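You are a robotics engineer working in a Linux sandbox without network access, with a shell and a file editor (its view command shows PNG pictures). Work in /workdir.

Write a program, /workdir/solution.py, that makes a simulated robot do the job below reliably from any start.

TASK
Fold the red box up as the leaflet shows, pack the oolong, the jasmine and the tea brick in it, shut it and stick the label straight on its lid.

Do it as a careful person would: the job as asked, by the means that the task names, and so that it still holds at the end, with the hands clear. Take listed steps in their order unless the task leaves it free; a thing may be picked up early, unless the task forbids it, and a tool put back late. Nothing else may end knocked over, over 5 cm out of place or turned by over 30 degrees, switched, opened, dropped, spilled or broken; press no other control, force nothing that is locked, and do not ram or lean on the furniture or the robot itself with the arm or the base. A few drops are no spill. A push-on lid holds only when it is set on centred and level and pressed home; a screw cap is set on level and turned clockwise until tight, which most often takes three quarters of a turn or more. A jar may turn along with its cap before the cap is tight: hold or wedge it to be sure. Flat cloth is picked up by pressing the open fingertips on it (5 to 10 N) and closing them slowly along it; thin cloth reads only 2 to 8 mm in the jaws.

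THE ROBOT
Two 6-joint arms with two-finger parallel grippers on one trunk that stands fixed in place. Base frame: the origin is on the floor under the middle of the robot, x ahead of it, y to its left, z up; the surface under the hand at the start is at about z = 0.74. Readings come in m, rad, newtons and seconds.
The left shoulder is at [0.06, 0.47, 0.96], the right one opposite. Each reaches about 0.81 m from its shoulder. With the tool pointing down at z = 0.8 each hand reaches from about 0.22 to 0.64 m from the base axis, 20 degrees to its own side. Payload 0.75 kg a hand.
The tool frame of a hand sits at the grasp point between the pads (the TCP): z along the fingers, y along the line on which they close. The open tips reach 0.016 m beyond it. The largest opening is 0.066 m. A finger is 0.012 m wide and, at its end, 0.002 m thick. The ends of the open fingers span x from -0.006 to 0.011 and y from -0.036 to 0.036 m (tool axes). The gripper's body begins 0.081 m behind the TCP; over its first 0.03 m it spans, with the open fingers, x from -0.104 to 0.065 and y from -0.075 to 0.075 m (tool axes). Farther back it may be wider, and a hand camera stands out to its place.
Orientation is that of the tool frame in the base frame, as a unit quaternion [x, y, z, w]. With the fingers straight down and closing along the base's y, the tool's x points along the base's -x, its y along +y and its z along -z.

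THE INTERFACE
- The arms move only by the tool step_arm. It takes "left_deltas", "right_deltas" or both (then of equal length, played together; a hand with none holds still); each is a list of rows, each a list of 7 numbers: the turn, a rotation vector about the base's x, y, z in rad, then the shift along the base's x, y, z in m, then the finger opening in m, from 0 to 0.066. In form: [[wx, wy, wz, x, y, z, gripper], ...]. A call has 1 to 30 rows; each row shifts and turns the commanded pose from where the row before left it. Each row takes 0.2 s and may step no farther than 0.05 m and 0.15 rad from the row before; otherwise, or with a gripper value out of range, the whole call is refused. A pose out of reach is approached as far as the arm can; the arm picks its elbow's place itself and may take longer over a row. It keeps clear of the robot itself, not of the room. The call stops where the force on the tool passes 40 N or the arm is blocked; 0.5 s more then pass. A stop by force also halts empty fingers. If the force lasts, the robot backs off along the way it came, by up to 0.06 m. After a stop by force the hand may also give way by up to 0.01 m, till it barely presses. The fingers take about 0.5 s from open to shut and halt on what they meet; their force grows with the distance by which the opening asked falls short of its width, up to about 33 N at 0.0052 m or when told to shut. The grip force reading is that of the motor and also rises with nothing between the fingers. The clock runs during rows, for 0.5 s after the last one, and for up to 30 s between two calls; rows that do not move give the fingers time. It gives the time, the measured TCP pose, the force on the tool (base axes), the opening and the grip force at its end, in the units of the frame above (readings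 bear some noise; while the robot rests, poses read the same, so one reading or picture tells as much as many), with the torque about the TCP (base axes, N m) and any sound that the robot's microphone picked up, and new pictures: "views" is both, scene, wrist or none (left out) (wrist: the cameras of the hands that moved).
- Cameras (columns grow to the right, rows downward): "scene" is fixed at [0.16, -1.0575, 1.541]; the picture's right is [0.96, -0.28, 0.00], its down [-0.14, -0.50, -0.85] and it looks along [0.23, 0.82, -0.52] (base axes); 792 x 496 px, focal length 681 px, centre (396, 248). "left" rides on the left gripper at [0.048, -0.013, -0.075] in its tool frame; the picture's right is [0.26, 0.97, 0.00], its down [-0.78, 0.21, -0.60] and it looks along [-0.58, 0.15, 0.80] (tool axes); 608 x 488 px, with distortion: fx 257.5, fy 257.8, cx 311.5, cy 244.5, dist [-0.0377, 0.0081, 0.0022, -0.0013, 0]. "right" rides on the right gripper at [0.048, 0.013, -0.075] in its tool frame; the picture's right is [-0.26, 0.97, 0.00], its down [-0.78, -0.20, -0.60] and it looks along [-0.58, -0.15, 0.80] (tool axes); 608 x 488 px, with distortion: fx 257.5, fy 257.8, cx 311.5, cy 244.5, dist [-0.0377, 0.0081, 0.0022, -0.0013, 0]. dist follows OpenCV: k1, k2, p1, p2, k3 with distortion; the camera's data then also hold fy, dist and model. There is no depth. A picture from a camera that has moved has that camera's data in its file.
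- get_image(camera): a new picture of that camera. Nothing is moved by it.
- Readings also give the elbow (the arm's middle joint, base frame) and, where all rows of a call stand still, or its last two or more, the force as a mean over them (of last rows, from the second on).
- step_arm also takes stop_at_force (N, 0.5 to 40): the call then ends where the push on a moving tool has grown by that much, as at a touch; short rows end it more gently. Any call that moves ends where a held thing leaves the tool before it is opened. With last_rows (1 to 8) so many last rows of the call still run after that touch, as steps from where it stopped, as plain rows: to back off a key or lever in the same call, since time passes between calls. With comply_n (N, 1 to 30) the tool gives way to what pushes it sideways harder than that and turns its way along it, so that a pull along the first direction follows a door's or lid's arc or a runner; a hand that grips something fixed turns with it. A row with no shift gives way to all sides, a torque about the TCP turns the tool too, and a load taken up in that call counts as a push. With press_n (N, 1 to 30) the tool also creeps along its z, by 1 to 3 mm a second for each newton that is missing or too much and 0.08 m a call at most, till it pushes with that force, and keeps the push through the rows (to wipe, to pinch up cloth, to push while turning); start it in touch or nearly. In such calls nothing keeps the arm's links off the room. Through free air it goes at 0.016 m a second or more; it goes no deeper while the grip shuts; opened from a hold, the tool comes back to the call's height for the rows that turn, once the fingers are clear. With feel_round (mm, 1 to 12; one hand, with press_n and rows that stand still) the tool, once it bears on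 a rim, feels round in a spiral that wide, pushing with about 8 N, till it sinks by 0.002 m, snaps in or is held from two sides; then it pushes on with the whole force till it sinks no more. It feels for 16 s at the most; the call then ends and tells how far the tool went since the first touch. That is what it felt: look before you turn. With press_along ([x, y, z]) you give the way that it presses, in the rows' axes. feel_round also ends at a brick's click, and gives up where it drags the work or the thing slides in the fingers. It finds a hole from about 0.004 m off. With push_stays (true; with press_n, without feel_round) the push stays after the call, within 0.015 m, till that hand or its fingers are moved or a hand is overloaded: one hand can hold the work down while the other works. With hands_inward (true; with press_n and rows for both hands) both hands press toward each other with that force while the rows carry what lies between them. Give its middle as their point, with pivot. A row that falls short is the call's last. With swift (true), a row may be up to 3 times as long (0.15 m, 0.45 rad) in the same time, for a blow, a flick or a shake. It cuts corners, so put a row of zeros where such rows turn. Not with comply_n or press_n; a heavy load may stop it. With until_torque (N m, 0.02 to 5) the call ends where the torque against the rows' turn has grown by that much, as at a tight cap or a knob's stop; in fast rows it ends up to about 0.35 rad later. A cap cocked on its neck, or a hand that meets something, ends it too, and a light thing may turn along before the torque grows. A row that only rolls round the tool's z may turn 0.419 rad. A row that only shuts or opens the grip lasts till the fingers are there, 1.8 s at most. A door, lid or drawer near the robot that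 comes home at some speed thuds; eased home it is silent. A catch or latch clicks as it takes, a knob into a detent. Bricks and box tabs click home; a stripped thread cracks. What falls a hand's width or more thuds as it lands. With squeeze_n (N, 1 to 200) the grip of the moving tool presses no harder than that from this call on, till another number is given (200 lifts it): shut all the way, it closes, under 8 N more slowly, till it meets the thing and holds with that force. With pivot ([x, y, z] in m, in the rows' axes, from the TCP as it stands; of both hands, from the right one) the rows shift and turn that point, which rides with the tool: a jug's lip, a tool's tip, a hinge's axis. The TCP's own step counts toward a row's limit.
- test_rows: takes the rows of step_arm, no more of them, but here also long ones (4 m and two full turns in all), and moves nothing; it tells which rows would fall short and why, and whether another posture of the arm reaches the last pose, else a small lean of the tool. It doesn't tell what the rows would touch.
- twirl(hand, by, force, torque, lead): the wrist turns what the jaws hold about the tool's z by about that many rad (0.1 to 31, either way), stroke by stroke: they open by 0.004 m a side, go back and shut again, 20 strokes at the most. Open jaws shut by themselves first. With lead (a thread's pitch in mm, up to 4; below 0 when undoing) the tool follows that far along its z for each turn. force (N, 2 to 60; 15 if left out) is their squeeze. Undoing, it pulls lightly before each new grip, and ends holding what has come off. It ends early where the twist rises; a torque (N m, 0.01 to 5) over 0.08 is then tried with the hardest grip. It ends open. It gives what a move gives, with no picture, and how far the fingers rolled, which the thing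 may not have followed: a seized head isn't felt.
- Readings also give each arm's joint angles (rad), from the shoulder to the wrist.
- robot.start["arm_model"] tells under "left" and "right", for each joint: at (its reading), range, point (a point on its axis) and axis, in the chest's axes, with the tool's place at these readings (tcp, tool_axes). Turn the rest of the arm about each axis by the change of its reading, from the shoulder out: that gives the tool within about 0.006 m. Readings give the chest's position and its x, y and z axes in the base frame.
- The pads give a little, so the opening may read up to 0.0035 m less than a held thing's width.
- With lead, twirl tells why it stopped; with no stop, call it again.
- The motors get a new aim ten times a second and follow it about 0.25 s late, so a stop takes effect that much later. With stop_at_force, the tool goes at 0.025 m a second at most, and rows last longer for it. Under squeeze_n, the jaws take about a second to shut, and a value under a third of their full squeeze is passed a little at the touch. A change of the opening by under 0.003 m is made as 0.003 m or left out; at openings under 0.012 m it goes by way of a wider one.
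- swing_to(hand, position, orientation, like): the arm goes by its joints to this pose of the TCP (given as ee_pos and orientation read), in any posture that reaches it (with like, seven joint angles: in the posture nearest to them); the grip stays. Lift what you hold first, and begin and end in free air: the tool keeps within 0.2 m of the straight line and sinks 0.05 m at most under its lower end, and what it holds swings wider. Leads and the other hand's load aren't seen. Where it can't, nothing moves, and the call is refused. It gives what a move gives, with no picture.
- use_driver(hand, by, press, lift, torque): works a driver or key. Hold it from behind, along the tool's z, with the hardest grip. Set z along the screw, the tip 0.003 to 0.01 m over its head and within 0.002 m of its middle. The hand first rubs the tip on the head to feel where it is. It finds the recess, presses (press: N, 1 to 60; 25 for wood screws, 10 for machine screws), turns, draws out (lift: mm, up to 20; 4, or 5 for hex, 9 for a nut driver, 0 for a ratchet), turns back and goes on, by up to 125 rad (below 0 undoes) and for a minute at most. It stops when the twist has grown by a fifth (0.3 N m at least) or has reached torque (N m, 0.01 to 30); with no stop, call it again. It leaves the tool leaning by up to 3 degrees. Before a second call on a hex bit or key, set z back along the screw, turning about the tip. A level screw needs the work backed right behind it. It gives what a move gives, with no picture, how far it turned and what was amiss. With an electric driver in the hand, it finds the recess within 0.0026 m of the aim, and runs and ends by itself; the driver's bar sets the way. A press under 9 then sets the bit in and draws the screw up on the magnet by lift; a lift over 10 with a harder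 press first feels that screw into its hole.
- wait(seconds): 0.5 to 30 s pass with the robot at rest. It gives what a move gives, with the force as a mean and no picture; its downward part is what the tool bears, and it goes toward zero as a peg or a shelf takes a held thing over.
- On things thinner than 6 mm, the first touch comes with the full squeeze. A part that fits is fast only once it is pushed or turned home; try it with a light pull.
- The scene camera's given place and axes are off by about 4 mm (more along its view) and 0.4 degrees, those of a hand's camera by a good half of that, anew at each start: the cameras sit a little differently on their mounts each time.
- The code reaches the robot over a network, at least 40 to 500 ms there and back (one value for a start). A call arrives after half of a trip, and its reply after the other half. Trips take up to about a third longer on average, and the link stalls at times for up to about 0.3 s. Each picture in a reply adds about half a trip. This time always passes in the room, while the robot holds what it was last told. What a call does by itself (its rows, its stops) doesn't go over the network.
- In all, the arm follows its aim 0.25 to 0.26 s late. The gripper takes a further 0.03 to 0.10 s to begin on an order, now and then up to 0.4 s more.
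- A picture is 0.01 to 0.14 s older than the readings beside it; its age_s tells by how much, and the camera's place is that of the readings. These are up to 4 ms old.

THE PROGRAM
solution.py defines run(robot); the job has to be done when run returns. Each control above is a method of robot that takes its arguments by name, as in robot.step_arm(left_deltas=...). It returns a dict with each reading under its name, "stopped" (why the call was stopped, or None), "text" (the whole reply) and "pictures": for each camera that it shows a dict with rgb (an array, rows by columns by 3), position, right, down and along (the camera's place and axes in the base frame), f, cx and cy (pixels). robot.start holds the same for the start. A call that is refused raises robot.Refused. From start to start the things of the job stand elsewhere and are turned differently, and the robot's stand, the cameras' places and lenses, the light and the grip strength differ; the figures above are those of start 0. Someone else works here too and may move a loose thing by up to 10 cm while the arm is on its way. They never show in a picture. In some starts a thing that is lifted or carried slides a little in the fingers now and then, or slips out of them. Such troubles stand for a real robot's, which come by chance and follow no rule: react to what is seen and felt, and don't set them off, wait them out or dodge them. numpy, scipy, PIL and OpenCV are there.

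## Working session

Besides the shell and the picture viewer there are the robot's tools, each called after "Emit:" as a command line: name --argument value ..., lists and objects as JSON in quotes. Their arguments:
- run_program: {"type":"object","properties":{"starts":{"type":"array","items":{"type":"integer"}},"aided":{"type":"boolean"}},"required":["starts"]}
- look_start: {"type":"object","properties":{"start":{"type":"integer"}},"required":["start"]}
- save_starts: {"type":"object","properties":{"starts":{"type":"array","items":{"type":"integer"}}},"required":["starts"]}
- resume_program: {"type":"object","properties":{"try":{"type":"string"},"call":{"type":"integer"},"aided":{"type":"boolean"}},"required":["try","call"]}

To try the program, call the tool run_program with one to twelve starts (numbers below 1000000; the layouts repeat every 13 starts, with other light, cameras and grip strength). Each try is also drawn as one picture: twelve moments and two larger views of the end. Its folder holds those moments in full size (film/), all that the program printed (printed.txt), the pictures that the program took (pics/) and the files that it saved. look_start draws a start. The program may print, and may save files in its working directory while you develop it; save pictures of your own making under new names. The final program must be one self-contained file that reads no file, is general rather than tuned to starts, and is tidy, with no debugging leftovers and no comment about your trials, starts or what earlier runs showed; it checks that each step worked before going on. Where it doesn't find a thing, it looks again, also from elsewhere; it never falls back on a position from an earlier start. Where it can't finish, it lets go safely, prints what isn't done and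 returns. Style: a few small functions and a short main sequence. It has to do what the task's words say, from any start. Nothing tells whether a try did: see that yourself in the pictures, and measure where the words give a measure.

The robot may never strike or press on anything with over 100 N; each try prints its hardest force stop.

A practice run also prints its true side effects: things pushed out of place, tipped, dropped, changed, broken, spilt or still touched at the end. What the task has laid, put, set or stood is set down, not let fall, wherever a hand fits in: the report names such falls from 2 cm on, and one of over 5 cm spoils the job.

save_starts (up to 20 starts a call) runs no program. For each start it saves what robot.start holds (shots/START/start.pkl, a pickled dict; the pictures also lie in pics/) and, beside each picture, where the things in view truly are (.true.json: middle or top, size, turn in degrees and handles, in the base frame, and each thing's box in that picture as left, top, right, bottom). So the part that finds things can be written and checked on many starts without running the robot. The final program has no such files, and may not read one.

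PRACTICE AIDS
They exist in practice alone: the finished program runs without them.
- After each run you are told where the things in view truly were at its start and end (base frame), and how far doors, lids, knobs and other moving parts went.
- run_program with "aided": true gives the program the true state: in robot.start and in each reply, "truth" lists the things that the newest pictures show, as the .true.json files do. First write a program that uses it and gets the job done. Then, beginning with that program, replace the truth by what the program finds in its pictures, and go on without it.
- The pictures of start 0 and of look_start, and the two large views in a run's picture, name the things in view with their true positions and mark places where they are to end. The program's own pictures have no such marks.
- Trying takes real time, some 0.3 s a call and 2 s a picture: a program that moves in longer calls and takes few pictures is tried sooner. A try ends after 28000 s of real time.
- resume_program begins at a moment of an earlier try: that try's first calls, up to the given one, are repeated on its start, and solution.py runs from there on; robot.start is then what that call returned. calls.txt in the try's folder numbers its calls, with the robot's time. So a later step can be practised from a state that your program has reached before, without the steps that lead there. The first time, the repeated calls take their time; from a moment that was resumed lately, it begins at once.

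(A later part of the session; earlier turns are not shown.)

```bash
cd /workdir && ls && wc -l *.py
```

```text
an1.py
an2.py
an3.py
an4.py
an5.py
an6.py
an7.py
base.py
cal.pkl
chk.py
core.py
dev.py
e.py
geo.py
job.py
kin.py
mk.sh
mont.py
pics
rect.py
runs
shots
solution.py
start0
sv.sh
t.py
v
vis.py
    13 an1.py
    22 an2.py
    30 an3.py
    23 an4.py
    15 an5.py
    41 an6.py
    19 an7.py
    36 base.py
    61 chk.py
   238 core.py
    50 dev.py
    18 e.py
    24 geo.py
   113 job.py
    23 kin.py
    14 mont.py
    33 rect.py
   573 solution.py
     8 t.py
   129 vis.py
  1483 total
```

```bash
cd /workdir && cat core.py
```

```text
import numpy as np, time, pickle, cv2
from scipy.spatial.transform import Rotation as Rot
np.set_printoptions(precision=1,suppress=True,linewidth=200)
TABLE=0.74
OPEN=0.066
UP=np.array([0,0,1.])
def rx(a): c,s=np.cos(a),np.sin(a); return np.array([[1,0,0],[0,c,-s],[0,s,c]])
def ry(a): c,s=np.cos(a),np.sin(a); return np.array([[c,0,s],[0,1,0],[-s,0,c]])
def rz(a): c,s=np.cos(a),np.sin(a); return np.array([[c,-s,0],[s,c,0],[0,0,1]])
def expm(w): return cv2.Rodrigues(np.asarray(w,float))[0]
def logm(R): return Rot.from_matrix(R).as_rotvec()
def wrap(a): return (a+np.pi)%(2*np.pi)-np.pi
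def unit(v): v=np.asarray(v,float); return v/np.linalg.norm(v)
def frame(z,x):
    z=unit(z); x=np.array(x,float); x=unit(x-z*(x@z))
    return np.c_[x,np.cross(z,x),z]
def framey(z,y):
    z=unit(z); y=np.array(y,float); y=unit(y-z*(y@z))
    return np.c_[np.cross(y,z),y,z]
class Failed(Exception): pass
# ---------------------------------------------------------------- arms
L1,L2,L3,BEND=np.hypot(0.06,0.3),0.3,0.1997,np.arctan2(0.06,0.3)
TOOL=np.array([[0,0,1.],[0,1,0],[-1,0,0]])
TIP=np.array([0.0035,0,0.016])
LO=np.array([-3.03,-1.8,0.3,-3.03,-1.8,-3.03]); HI=np.array([3.03,1.19,3.08,3.03,2.17,3.03])
def fk(side,q):
    R=rz(-side*q[0])@ry(q[1]); p=np.array([0.06,0.47*side,0.96])+R@np.array([0.06,0,0.3])
    R=R@ry(q[2]-np.pi/2); p=p+R[:,0]*L2
    R=R@rx(-side*q[3])@ry(q[4])@rx(-side*q[5]); p=p+R[:,0]*L3
    return p,R@TOOL
def ik(side,p,R,near):
    w=p-R[:,2]*L3-np.array([0.06,0.47*side,0.96])
    r=np.hypot(w[0],w[1]); c=(r*r+w[2]**2-L1*L1-L2*L2)/(2*L1*L2)
    if c>1: return None
    e=np.arccos(c)
    q0=-side*np.arctan2(w[1],w[0]); q1=np.arctan2(r,w[2])-np.arctan2(L2*np.sin(e),L1+L2*c)-BEND; q2=e+BEND
    M=(rz(-side*q0)@ry(q1+q2-np.pi/2)).T@R@TOOL.T
    b=np.arccos(np.clip(M[0,0],-1,1)); a=-side*np.arctan2(M[1,0],-M[2,0]); g=-side*np.arctan2(M[0,1],M[0,2])
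    sols=[q for q in (np.array([q0,q1,q2,a,b,g]),np.array([q0,q1,q2,wrap(a+np.pi),-b,wrap(g+np.pi)])) if (q>LO).all() and (q<HI).all()]
    return min(sols,key=lambda q:np.abs(q-near).sum()) if sols else None
def levers(side,q):
    """How the fingertips move with each joint, 6 by 3."""
    def tip(q): p,R=fk(side,q); return p+R@TIP
    p=tip(q)
    return np.array([(tip(q+d*1e-4)-p)/1e-4 for d in np.eye(6)])
def _slab(*rows): return np.array([(x,y,z) for z,x0,x1,y0,y1 in rows for x in (x0,x1) for y in (y0,y1)])/1000
FINGER=[_slab((17,-2,9.5,-1,4),(-9,-11,14.5,1,15)),_slab((-9,-11,14.5,1,15),(-45,-20,21,3,34),(-66,-20,21,3,36))]
SAG=np.array([0,0.035,0.04,0.06,0.012,0])
STIFF=np.array([43,265,227,10.4,37.1,10.4])
class Arm:
    def __init__(s,rig,name,side):
        s.rig,s.name,s.side=rig,name,side
        s.block=slice(0,15) if side>0 else slice(15,30)
        s.read(rig.robot.start)
        s.cmd=fk(side,s.q+SAG*levers(side,s.q)[:,2])
        s.dead=np.array([3,17,6.5,4,4,4])*1e-3; s.bias=np.zeros(6); s.way=np.zeros(6)
        s.aim=s.q.copy(); s.lead=s.q.copy(); s.grip=OPEN; s.push=np.zeros(3)
    def read(s,r):
        s.q=np.delete(r[s.name+'_joint angles'],2); s.width=r[s.name+'_gripper_width']; s.force=np.array(r[s.name+'_wrist_force']); s.torque=np.array(r.get(s.name+'_ft_torque',[0,0,0]))
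    def tool(s,q,x=None):
        c=(s.rig.x if x is None else x)[s.block]; p,R=fk(s.side,q+c[:6])
        return p+c[6:9],R
    def tip(s,q=None):
        p,R=s.tool(s.q if q is None else q)
        return p+R@TIP,R
    def solve(s,p,R,near=None):
        c=s.rig.x[s.block]; q=ik(s.side,p-R@TIP-c[6:9],R,s.aim if near is None else near)
        return None if q is None else q-c[:6]
    def plan(s,poses,step,turn,joint):
        """Joint aims and openings, one a row, through the given fingertip poses."""
        out=[]; q=s.aim; g0=s.grip; F0=s.push
        for pose in poses:
            p,R=pose[:2]; g=pose[2] if len(pose)>2 and pose[2] is not None else g0; F=np.array(pose[3],float) if len(pose)>3 else np.zeros(3); p0,R0=s.tip(q); w=logm(R@R0.T)
            end=s.solve(p,R,pose[4] if len(pose)>4 else q)
            if end is None: raise Failed(f'the {s.name} hand cannot reach {np.round(p*1000)}')
            if joint:
                n=int(np.ceil(max(np.abs(end-q)[:3].sum()*0.5/step,np.abs(end-q)[3:].max()/0.15,1)))
                fine=[s.tip(q+(end-q)*f) for f in np.linspace(0,1,n+1)]
                n=int(np.ceil(n*max(1,max(np.linalg.norm(logm(a[1]@b[1].T)) for a,b in zip(fine,fine[1:]))/turn)))
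                qs=[q+(end-q)*(k+1)/n for k in range(n)]
            else:
                n=int(np.ceil(max(np.linalg.norm(p-p0)/step,np.linalg.norm(w)/turn,np.linalg.norm(F-F0)/3,1e-3))); qs=[]
                for k in range(n):
                    f=(k+1)/n; q=s.solve(p0+(p-p0)*f,expm(w*f)@R0,q)
                    if q is None: raise Failed(f'the {s.name} hand cannot get to {np.round(p*1000)}')
                    qs.append(q)
            out+=[(a,g0+(g-g0)*(k+1)/n,F0+(F-F0)*(k+1)/n) for k,a in enumerate(qs)]; q=qs[-1]; g0=g; F0=F
        return out
    def posture(s,poses):
        """The first pose, with the joint angles from which the wrist can follow the rest without turning over."""
        options=[]
        for bend in (1,-1):
            q=s.solve(*poses[0][:2]); 
            if q is None: break
            if q[4]*bend<0: q=np.r_[q[:3],wrap(q[3]+np.pi),-q[4],wrap(q[5]+np.pi)]
            qs=[q]
            for a,b in zip(poses,poses[1:]):
                for f in (.25,.5,.75,1):
                    if qs[-1] is not None: qs.append(s.solve(a[0]+f*(b[0]-a[0]),expm(f*logm(b[1]@a[1].T))@a[1],qs[-1]))
            if qs[-1] is None or (np.array(qs)<LO).any() or (np.array(qs)>HI).any() or np.abs(np.diff(qs+qs[-1:],axis=0)).max()>1: continue
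            options.append((np.abs(q-s.aim).sum(),q))
        if not options: raise Failed(f'the {s.name} hand cannot make the move from {np.round(poses[0][0]*1000)}')
        return (*poses[0][:3],np.zeros(3),min(options,key=lambda o:o[0])[1])
    def row(s,q,g,F):
        """One row of step_arm, led by the joints' friction and sag."""
        J=levers(s.side,q); lead=q+J@F/STIFF
        s.way=np.clip(s.way+(lead-s.lead)/0.0015,-1,1); s.aim,s.lead,s.grip,s.push=q,lead,g,F
        p,R=fk(s.side,lead+SAG*J[:,2]+s.bias+s.dead*s.way)
        w,d=logm(R@s.cmd[1].T),p-s.cmd[0]
        w*=min(1,0.149/max(np.linalg.norm(w),1e-9)); d*=min(1,0.049/max(np.linalg.norm(d),1e-9))
        s.cmd=(s.cmd[0]+d,expm(w)@s.cmd[1])
        return [*w,*d,float(np.clip(g,0,OPEN))]
    def resync(s):
        s.cmd=fk(s.side,s.q); s.aim=s.q.copy(); s.lead=s.q.copy(); s.push=np.zeros(3); s.way[:]=0
    def learn(s):
        e=s.aim-s.q
        if np.abs(e[[3,5]]).max()>0.025 and abs(s.q[4])<0.45: e[[3,5]]=0
        e=np.clip(e,-0.015,0.015)*(np.abs(s.way)>0.99)
        s.bias+=0.6*e; s.dead=np.clip(s.dead+0.2*e*s.way,0.001,0.025)
    def at(s,u,v,w): return s.rig.at(-s.side*u,v,w)
    def dir(s,u,v,w): return s.rig.box()[0]@unit([-s.side*u,v,w])
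    def pose(s,point,back,camera,grip=None,push=(0,0,0)):
        return s.at(*point),frame(-s.dir(*back),s.dir(*camera)),grip,s.dir(*push)*np.linalg.norm(push) if any(push) else np.zeros(3)
    def error(s): return s.tip()[0]-s.tip(s.aim)[0]
class Rig:
    def __init__(s,robot):
        s.robot=robot; s.reply=robot.start
        arm=[0.02,0.01,0.012,0.045,0.025,0.04]+[0.004]*3+[0.0025]*3+[0.003]*3
        s.x=np.zeros(39); s.P=np.diag(np.array(arm*2+[0.006]*3+[0.006]*3+[0.02,0.02,0.1])**2)
        s.left,s.right=Arm(s,'left',1),Arm(s,'right',-1); s.arms=(s.left,s.right)
        s.ang={}
    def call(s,**k):
        s.reply=r=s.robot.step_arm(views='none',**k)
        for a in s.arms: a.read(r)
        if r['stopped']:
            print('STOPPED',r['stopped'])
            for a in s.arms:
                if a.name+'_deltas' in k: a.resync()
        if getattr(s,'loud',0): print('   ',s.robot.n,*[f"{a.name[0]} F{a.force@s.box()[0]} T{np.array(r[a.name+'_ft_torque'])@s.box()[0]*100} w{a.width*1000:.1f} g{r[a.name+'_finger_force']} p{s.local(a.tip()[0])} e{a.error()@s.box()[0]*1000} r{np.degrees(logm(a.tip()[1]@a.tip(a.aim)[1].T))@s.box()[0]}" for a in s.arms if a.name+'_deltas' in k])
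        if 'sound' in r['text'] or 'heard' in r['text']: print('SOUND',[l for l in r['text'].split('\n') if 'sound' in l or 'heard' in l])
        return r
    def move(s,paths,step=0.025,turn=0.11,joint=False,free=True,hold=0,**opts):
        plans={a:a.plan(p if isinstance(p,list) else [p],step,turn,joint) for a,p in paths.items()}
        n=max(map(len,plans.values()))+hold
        for k in range(0,n,30):
            if s.call(**{a.name+'_deltas':[a.row(*p[min(i,len(p)-1)]) for i in range(k,min(n,k+30))] for a,p in plans.items()},**opts)['stopped']: return False
        if free:
            for a in plans: a.learn()
        return True
    def settle(s,a,tol=0.0012,tries=3):
        for _ in range(tries):
            if np.linalg.norm(a.error())<tol: break
            e=a.aim-a.q; a.way=np.where(np.abs(e)>0.0015,np.sign(e),a.way*0.5)
            s.call(**{a.name+'_deltas':[a.row(a.aim,a.grip,a.push)]}); a.learn()
    # ------------------------------------------------------------ seeing
    def box(s,x=None):
        b=(s.x if x is None else x)[36:]
        return rz(b[2]),np.array([b[0],b[1],TABLE+CARD/2])
    def at(s,u,v,w=0.):
        R,t=s.box()
        return t+R@np.array([u,v,w])/1000-UP*CARD/2
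    def local(s,p):
        R,t=s.box()
        return (p-t+UP*CARD/2)@R*1000
    def camera(s,view,x):
        if view.arm is None: return view.p0+x[30:33],expm(x[33:36])@view.R0
        a=view.arm; c=x[a.block]; p0,R0=fk(a.side,view.q); p,R=a.tool(view.q,x)
        return p+R@((view.p0-p0)@R0+c[9:12]),R@expm(c[12:15])@R0.T@view.R0
    def look(s,arm=None,pic=None):
        name=arm.name if arm else 'scene'
        if pic is None:
            r=s.robot.get_image(camera=name); pic=r['pictures'][name]; s.truth=r.get('truth')
        v=View(pic); v.arm=arm; v.q=arm.q.copy() if arm else None; v.p0,v.R0=v.p,v.R
        v.p,v.R=s.camera(v,s.x)
        if arm:
            p,R=arm.tool(v.q)
            for k in (1,-1):
                for part in FINGER:
                    hull=cv2.convexHull(v.project(p+((part+[0,arm.width/2,0])*[1,k,1])@R.T).astype(np.int32))
                    cv2.fillConvexPoly(v.hidden,hull,1)
        v.classify()
        return v
    def match(s,views,box,ang):
        """How much of the red in the views a box in this place and fold accounts for."""
        poses=panel_poses(ang); R,t=s.box(np.r_[s.x[:36],box])
        return np.mean([(v.kind*cover(v,v.R.T@R,(t-v.p)@v.R,poses)).sum()/max((v.kind>0).sum(),200) for v in views])
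    def search(s,views,box,free,reach):
        names=list(free); x=np.r_[box,[s.ang.get(n,0.) for n in names]]; x0=x.copy(); spread=np.array([free[n] for n in names],float)
        def score(x): return s.match(views,x[:3],{**s.ang,**dict(zip(names,x[3:]))})-0.002*np.sum(((x-x0)[3:]/spread)**2)
        step=np.r_[reach,reach,reach/0.12,spread]; best=score(x)
        while step[0]>0.0008:
            start=x
            for d in np.diag(step):
                for y in (x+d,x-d):
                    c=score(y)
                    if c>best: x,best=y,c; break
            if x is start: step/=2
            elif (c:=score(2*x-start))>best: x,best=2*x-start,c
        return best,x[:3],dict(zip(names,x[3:]))
    def jacobian(s,fun):
        y=fun(s.x)
        return y,np.stack([(fun(s.x+d*1e-5)-y)/1e-5 for d in np.eye(len(s.x))],1)
    def update(s,H,S,dy,C):
        K=s.P@H.T@np.linalg.inv(S); s.x=s.x+K@dy; s.P=s.P-K@(S-C)@K.T
    def loosen(s,shift,turn):
        s.P[36:,36:]+=np.diag([shift,shift,turn])**2
    def track(s,view,free={},commit=True):
        view.p,view.R=s.camera(view,s.x); Rb,tb=s.box()
        A0,o0=view.R.T@Rb,(tb-view.p)@view.R
        def rel(x):
            (p,R),(Rb,tb)=s.camera(view,x),s.box(x); D=R.T@Rb@A0.T
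            return np.r_[logm(D),(tb-p)@R-D@o0]
        _,H=s.jacobian(rel)
        S=H@s.P@H.T+np.diag([0.005]*3+[0.0008]*3 if view.arm else [0.0003]*3+[0.0003]*3)**2
        f=fit_box(view,A0,o0,S,s.ang,free)
        if f and commit and f['n']>=30:
            s.update(H,S,f['x'][:6],f['cov'][:6,:6]); s.ang=f['ang']; view.p,view.R=s.camera(view,s.x)
        return f
    def fit_fingers(s,view):
        a=view.arm; f=np.linspace(.15,.85,8)[:,None]; P=[]; side=[]
        for k in (1,-1):
            A,B=np.array([8.4,32.4*k,16]),np.array([-1,32.4*k,16]); O=A+[0,2.9*k,0]
            for p,q in ((O+[5.1,10.7*k,-25],O),(A,B),(B,B+[-9.2,2.6*k,-25])): P.append(p+f*(q-p)); side.append(k)
        P=np.array(P)/1000
        def pixels(x):
            p,R=a.tool(view.q,x); c,Rc=s.camera(view,x)
            return view.pix((p+P@R.T-c)@Rc)
        px=pixels(s.x); t=px[:,-1]-px[:,0]; t*=(np.array(side)/np.linalg.norm(t,axis=1))[:,None]
        N=np.repeat(np.c_[-t[:,1],t[:,0]],len(f),0); px=px.reshape(-1,2)
        y,H=s.jacobian(lambda x:(pixels(x).reshape(-1,2)*N).sum(1)); S0=H@s.P@H.T; r=np.zeros(len(y))
        for reach in (22,12,6,3):
            d=np.arange(-reach,reach+.1,.5); L=px[:,None]+N[:,None]*(r[:,None]+d)[...,None]
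            b0,b1=sample(view.bright,L-N[:,None]),sample(view.bright,L+N[:,None]); sc=(b1-b0)*(b0<90)
            z=r+d[sc.argmax(1)]
            for c in (reach,reach/2,reach/4):
                noise=np.diag(np.where(sc.max(1)>12,1.+(c/3)**2,1e6)*(1+((z-r)/c)**2)**2); r=S0@np.linalg.solve(S0+noise,z)
        K=s.P@H.T@np.linalg.inv(S0+noise); s.x=s.x+K@z; s.P=s.P-K@H@s.P
        return int((np.abs(z-r)<1).sum())
```

```bash
cd /workdir && cat vis.py dev.py geo.py
```

```text
# ---------------------------------------------------------------- the blank
CARD=0.0026
def _mirror(poly): return [(-u,v) for u,v in poly][::-1]
def _sym(half): return half+_mirror(half)
def _flip(poly): return [(u,-v) for u,v in poly][::-1]
_EAR=[(90,54.5),(135,54.5),(138.5,58),(138.5,85),(114,100),(90,101)]
_SIDE={'outer':('base',93.3,[(93.3,-52.7),(144.3,-52.7),(144.3,52.7),(93.3,52.7)]),
       'top':('outer',144.3,[(144.3,-49.7),(151,-49.5),(151,49.5),(144.3,49.7)]),
       'inner':('top',151,[(151,-49.5),(201,-46.5),(201,46.5),(151,49.5)]),
       'bear':('back',90,_EAR),'fear':('front',90,_flip(_EAR)),
       'wing':('lid',82.5,[(82.5,105),(94,109.5),(108,121.5),(118,135),(126,150),(126,184),(82.5,198)])}
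PANELS={'base':(None,None,None,_sym([(93.3,-51.5),(93.3,51.5)])),
        'front':('base',(0,-51.5),(-1,0,0),_sym([(0,-92),(7.8,-95.2),(11,-103),(90,-103),(90,-51.5)])),
        'back':('base',(0,51.5),(1,0,0),_sym([(90,51.5),(90,102.1)])),
        'lid':('back',(0,102.1),(1,0,0),_sym([(82.5,102.1),(82.5,202)])),
        'tuck':('lid',(0,202),(1,0,0),_sym([(78.5,202),(78.5,229.5),(76,239),(69,246.5),(58.5,249.5)]))}
for _n,(_p,_u,_poly) in _SIDE.items():
    for _s,_k in ((1,'R'),(-1,'L')):
        PANELS[_n+_k]=(_p+_k if _p in _SIDE else _p,(_s*_u,0),(0,-_s,0),_poly if _s>0 else _mirror(_poly))
def panel_poses(ang):
    T={}
    for n,(par,piv,axis,_) in PANELS.items():
        if par is None: T[n]=(np.eye(3),np.zeros(3)); continue
        Rp,tp=T[par]; a=np.radians(ang.get(n,0.)); R=rx(a*axis[0]) if axis[0] else ry(a*axis[1]); c=np.array([*piv,0])/1000
        T[n]=(Rp@R,tp+Rp@(c-R@c))
    return T
def _samples(step=4.):
    S=[]
    for k,(n,(_,_,_,poly)) in enumerate(PANELS.items()):
        P=np.array(poly,float)
        for a,b in zip(P,np.roll(P,-1,0)):
            L=np.linalg.norm(b-a)
            if L<3: continue
            m=max(1,int(L/step)); t=(b-a)/L
            for f in (np.arange(m)+.5)/m: S.append([k,*((a+f*(b-a))/1000),*t])
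    return np.array(S)
SAMPLES=_samples(); SK=SAMPLES[:,0].astype(int)
def model_points(ang):
    T=panel_poses(ang); Rs=np.array([T[n][0] for n in PANELS])[SK]; ts=np.array([T[n][1] for n in PANELS])[SK]
    return ts+np.einsum('nij,nj->ni',Rs[:,:,:2],SAMPLES[:,1:3]),np.einsum('nij,nj->ni',Rs[:,:,:2],SAMPLES[:,3:5]),Rs[:,:,2]
class View:
    def __init__(s,pic):
        s.rgb=np.asarray(pic['rgb']); s.p=np.array(pic['position'],float)
        U,_,Vt=np.linalg.svd(np.array([pic['right'],pic['down'],pic['along']]).T); s.R=U@Vt
        s.f=np.array([pic['f'],pic.get('fy',pic['f'])]); s.c=np.array([pic['cx'],pic['cy']])-0.5; s.dist=pic.get('dist',[0]*5)
        s.h,s.w=s.rgb.shape[:2]
        im=cv2.GaussianBlur(s.rgb.astype(np.float32),(0,0),0.8); s.im=im
        r,g,b=np.moveaxis(im+6,2,0)
        s.redness=np.log(r/g)-0.35*np.log(g/b)
        s.bright=im.max(2); s.hidden=np.zeros((s.h,s.w),np.uint8)
    def classify(s):
        kind=np.where(s.redness>0.43,1.,np.where(s.bright>70,-1.,0.))*(s.bright>42)*(s.hidden==0)
        s.kind=cv2.resize(kind.astype(np.float32),(s.w//4,s.h//4),interpolation=cv2.INTER_AREA)
    def pix(s,Q):
        z=np.maximum(Q[...,2],0.005); x=Q[...,0]/z; y=Q[...,1]/z; k1,k2,p1,p2,_=s.dist
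        r=np.minimum(x*x+y*y,4.); g=1+k1*r+k2*r*r
        cx,cy=np.clip(x,-2,2),np.clip(y,-2,2)
        return np.stack([x*g+2*p1*cx*cy+p2*(r+2*cx*cx),y*g+p1*(r+2*cy*cy)+2*p2*cx*cy],-1)*s.f+s.c
    def project(s,P): return s.pix((np.asarray(P)-s.p)@s.R)
    def rays(s,px):
        px=np.asarray(px,float).reshape(-1,2); t=(px-s.c)/s.f; x=t.copy()
        for _ in range(6): x+=t-(s.pix(np.c_[x,np.ones(len(x))])-s.c)/s.f
        return np.c_[x,np.ones(len(x))]@s.R.T
    def on_plane(s,px,z):
        d=s.rays(px); return s.p+d*((z-s.p[2])/d[:,2])[:,None]
def sample(img,px):
    return cv2.remap(img,px[...,0].astype(np.float32),px[...,1].astype(np.float32),cv2.INTER_LINEAR,borderMode=cv2.BORDER_REPLICATE)
def silhouette(view,Q,N):
    m=np.zeros((view.h,view.w),np.uint8)
    for side in (-1,0,1):
        q=Q+side*N*CARD/2; px=np.clip(view.pix(q)*8,-1e5,1e5).astype(np.int32)
        for k in range(len(PANELS)):
            a=px[(SK==k)&(q[:,2]>0.01)]
            if len(a)>2: cv2.fillPoly(m,[a],1,shift=3)
    return m
def edge_matches(view,A,o,ang,reach):
    P,T,N=model_points(ang); Q,T,N=P@A.T+o,T@A.T,N@A.T
    px=view.pix(Q); t=view.pix(Q+T*1e-3)-px; t/=np.linalg.norm(t,axis=1)[:,None]+1e-9
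    n=np.c_[t[:,1],-t[:,0]]
    n*=-np.sign(((view.pix(Q+np.cross(N,T)*1e-3)-px)*n).sum(1))[:,None]
    side=np.sign(((view.pix(Q+N*1e-3)-px)*n).sum(1))
    px=view.pix(Q+side[:,None]*N*CARD/2)
    i=np.flatnonzero((Q[:,2]>0.02)&(px>3).all(1)&(px<[view.w-4,view.h-4]).all(1))
    if len(i): i=i[sample(silhouette(view,Q,N).astype(np.float32),px[i,None]+n[i,None]*np.array([2.2,3.5,5.])[:,None]).max(1)<0.3]
    if len(i)==0: return i,side[i],n[i],px[i]
    d=np.arange(-reach-4,reach+4.1,1.); line=px[i,None]+n[i,None]*d[:,None]
    red=sample(view.redness,line)
    lit=(sample(view.bright,line)>42)&(sample(view.hidden,line)==0)&(line>0).all(2)&(line<[view.w-1,view.h-1]).all(2)
    a,b=red[:,:-8],red[:,8:]; slope=np.maximum(red[:,3:-5]-red[:,5:-3],0)
    good=(np.maximum(a,red[:,2:-6])>0.5)&(np.minimum(b,red[:,6:-2])<0.36)&(a>0.36)&lit[:,:-8]&lit[:,8:]
    score=np.where(good,slope/(1+(d[4:-4]/reach)**2),0)
    j=score.argmax(1); found=score.max(1)>0.04
    w=np.where(np.abs(np.arange(score.shape[1])-j[:,None])<=2,slope**2,0)+1e-12
    off=(w*d[4:-4]).sum(1)/w.sum(1)
    i,off=i[found],off[found]
    return i,side[i],n[i],px[i]+n[i]*off[:,None]
def fit_box(view,A0,o0,S,ang,free):
    """Box pose in the camera's axes and the free fold angles, from the red outline."""
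    names=list(free); x=np.zeros(6+len(names)); prior=np.zeros((len(x),len(x)))
    prior[:6,:6]=np.linalg.inv(S); prior[6:,6:]=np.diag([free[n]**-2. for n in names]); eps=np.r_[[1e-5]*6,[1e-3]*len(names)]
    def state(x):
        D=expm(x[:3])
        return D@A0,D@o0+x[3:6],{**ang,**{n:ang.get(n,0)+x[6+k] for k,n in enumerate(names)}}
    for reach in (36,28,20,14,10,7,5,4,3):
        i,side,n,tgt=edge_matches(view,*state(x),reach)
        if len(i)<12: return None
        def res(x):
            A,o,a=state(x); P,_,N=model_points(a)
            return ((view.pix((P[i]+side[:,None]*N[i]*CARD/2)@A.T+o)-tgt)*n).sum(1)
        r0=res(x); J=np.stack([(res(x+d)-r0)/e for e,d in zip(eps,np.diag(eps))],1); dx=np.zeros(len(x))
        for it in range(5):
            c=max(0.8,reach/(2+it)); w=1/(1+((r0+J@dx)/c)**2)**2/(c*c*8)
            H=J.T@(J*w[:,None])+prior; dx=-np.linalg.solve(H,J.T@(w*r0)+prior@x)
        x=x+dx; r=r0+J@dx
    A,o,a=state(x); cov=np.linalg.inv(H)
    return dict(A=A,o=o,ang=a,n=int((np.abs(r)<1.5).sum()),rms=float(np.sqrt(np.mean(np.minimum(r*r,4)))),cov=cov,x=x,sd={n:cov[6+k,6+k]**.5 for k,n in enumerate(names)})
def _corners(poly,step=20.):
    P=np.array(poly,float)
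    return np.vstack([np.linspace(a,b,int(np.linalg.norm(b-a)/step)+1,endpoint=False) for a,b in zip(P,np.roll(P,-1,0))])/1000
CORNERS={n:_corners(p[3]) for n,p in PANELS.items()}
def cover(view,A,o,poses):
    """The box as this view would show it, at a quarter of the picture's size."""
    m=np.zeros(view.kind.shape,np.uint8)
    Q=np.vstack([CORNERS[n]@R[:,:2].T+t for n,(R,t) in poses.items()])@A.T+o
    px=np.clip((view.pix(Q)-1.5)*2,-1e5,1e5).astype(np.int32); k=0
    for C in CORNERS.values():
        a=px[k:k+len(C)][Q[k:k+len(C),2]>0.01]; k+=len(C)
        if len(a)>2: cv2.fillPoly(m,[a],1,shift=3)
    return m
NAMES={'front wall':'front','back wall':'back','lid':'lid','tuck flap':'tuck'}
for _w,_k in (('left','L'),('right','R')):
    NAMES.update({f'{_w} front ear':'fear'+_k,f'{_w} back ear':'bear'+_k,f'{_w} outer wall':'outer'+_k,f'{_w} wall top':'top'+_k,f'{_w} inner wall':'inner'+_k,f'{_w} lid wing':'wing'+_k})
def true_angles(T): return {NAMES[t['name'][8:]]:t['now'] for t in T or [] if 'now' in t}
def true_box(T):
    b=[t for t in T or [] if t['name']=='red box']
    return np.array([*b[0]['centre'][:2],np.radians(b[0]['yaw'])]) if b else None
_N=[0]
def overlay(view,A,o,ang):
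    im=view.rgb[...,::-1].copy(); Q=model_points(ang)[0]@A.T+o
    for p,z in zip(view.pix(Q),Q[:,2]):
        if z>0.01 and np.abs(p).max()<5000: cv2.circle(im,tuple(np.round(p).astype(int).tolist()),0,(255,255,0),-1)
    return im
def snap(g,tag,arm=None,save=True):
    v=g.look(arm); A=true_angles(g.truth); b=[t for t in g.truth or [] if t['name']=='red box']
    print(f'[{_N[0]}] {tag}:',' '.join(f'{k}={a:.0f}' for k,a in sorted(A.items()) if abs(a)>1.5),(b[0]['centre'],b[0]['yaw'],b[0]['tilt']) if b else '',
          ' '.join(f'{a.name[0]}{g.local(a.tip()[0]).round().astype(int)}e{(a.error()@g.box()[0]*1000).round().astype(int)}' for a in g.arms if a.tip()[0][2]<0.95))
    if save: cv2.imwrite(f's{_N[0]:02d}_{tag}.png',v.rgb[...,::-1]); _N[0]+=1
    return v
def calibrate(g):
    L,R=g.arms
    for a in g.arms: g.fit_fingers(g.look(a,g.robot.start['pictures'][a.name]))
    for k,(x,y,z,fw,inw,roll) in enumerate([(.30,.14,.92,0,.1,.3),(.36,.13,.86,.2,.5,1.5),(.24,.13,.85,.6,.1,.5),(.40,.15,.86,-.4,.4,1.3),(.34,.2,.85,.1,.9,2.2)]):
        c=g.at(0,0)
        g.move({a:(np.array([x+c[0]-.36,y*a.side+c[1],z]),frame([fw,-a.side*inw,-1],[-np.cos(roll),a.side*np.sin(roll),0])) for a in g.arms},step=.04,joint=True)
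        for a in g.arms:
            v=g.look(a); f=g.track(v); None
    f=g.track(g.look())

class Counter:
    def __init__(s,robot): s._r=robot; s.n=0; s.start=robot.start; s.Refused=robot.Refused
    def __getattr__(s,k):
        f=getattr(s._r,k)
        def call(**a):
            s.n+=1; return f(**a)
        return call
def ckpt(g,name):
    d=dict(n=g.robot.n,rig={k:v for k,v in g.__dict__.items() if k not in('robot','reply','left','right','arms','truth')},arms=[{k:v for k,v in a.__dict__.items() if k!='rig'} for a in g.arms])
    pickle.dump(d,open(f'ck_{name}.pkl','wb')); print(f'CKPT {name} call {g.robot.n}')
def begin(robot):
    g=Rig.__new__(Rig); robot=Counter(robot)
    if RESUME:
        d=pickle.loads(RESUME); g.__dict__.update(d['rig']); g.robot=robot; g.reply=robot.start; robot.n=d['n']
        g.left,g.right=g.arms=tuple(Arm.__new__(Arm) for _ in range(2))
        for a,s in zip(g.arms,d['arms']): a.__dict__.update(s); a.rig=g
        return g
    g.__init__(robot)
    g.x[36:]=true_box(robot.start['truth']); g.P[36:,36:]=np.diag([.001,.001,.01])**2
    calibrate(g); ckpt(g,'cal')
    return g
W3=np.array([0,0,1.])
def cs(deg): return np.cos(np.radians(deg)),np.sin(np.radians(deg))
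def crease_pose(a,heel,out,cam,skew,angle,width,lift=0.,grip=None,push=0.):
    """One fingertip at heel, the other one width away on a panel that has risen by angle."""
    out,cam=np.array(out,float),np.array(cam,float); c,s=cs(angle); ck,sk=cs(skew)
    span=out*c+W3*s; normal=W3*c-out*s
    point=np.array([*heel,2.6+lift])+span*width/2+normal*4.7*abs(sk)
    return a.pose(point,normal*ck+cam*sk,cam,width/1000 if grip is None else grip,(0,0,-push))
def astride(a,panel,ang,point,slant,cam,grip,away=0.,push=(0,0,0)):
    """The fingers on either face of a panel, the tips at point, the hand lying in its plane."""
    R,t=panel_poses(ang)[panel]; c,s=cs(slant); back=R@[c,s,0]
    return a.pose(R@[*point,0]+t*1000+W3*1.3+back*away,back,cam*(R@[-s,c,0]),grip,push)
def ear_pose(a,v,wall,ear,grip,away=0.,push=(0,0,0),slant=28,point=(112,78)):
    name,panel=('back','bearR') if v>0 else ('front','fearR')
    return astride(a,panel,{name:wall,panel:ear},(point[0],v*point[1]),v*slant,-v,grip,away,push)
def att(az,tilt,roll):
    """A hand's back and camera directions: it leans by tilt toward az; at roll 0 the camera is on its low side."""
    M=rz(np.radians(az))@ry(np.radians(tilt))@rz(np.radians(roll))
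    return M[:,2],M[:,0]
def hold_pose(a,u,v,lean,lift=0.,push=0.):
    return a.pose((u,v,5+lift),*att(*lean),.004,(0,0,-push))
def ear_point(v,ear,clear=5.5,r=33,z=18):
    c,s=cs(ear)
    return (90+r*c+clear*s,v*(54-r*s+clear*c),z)
```

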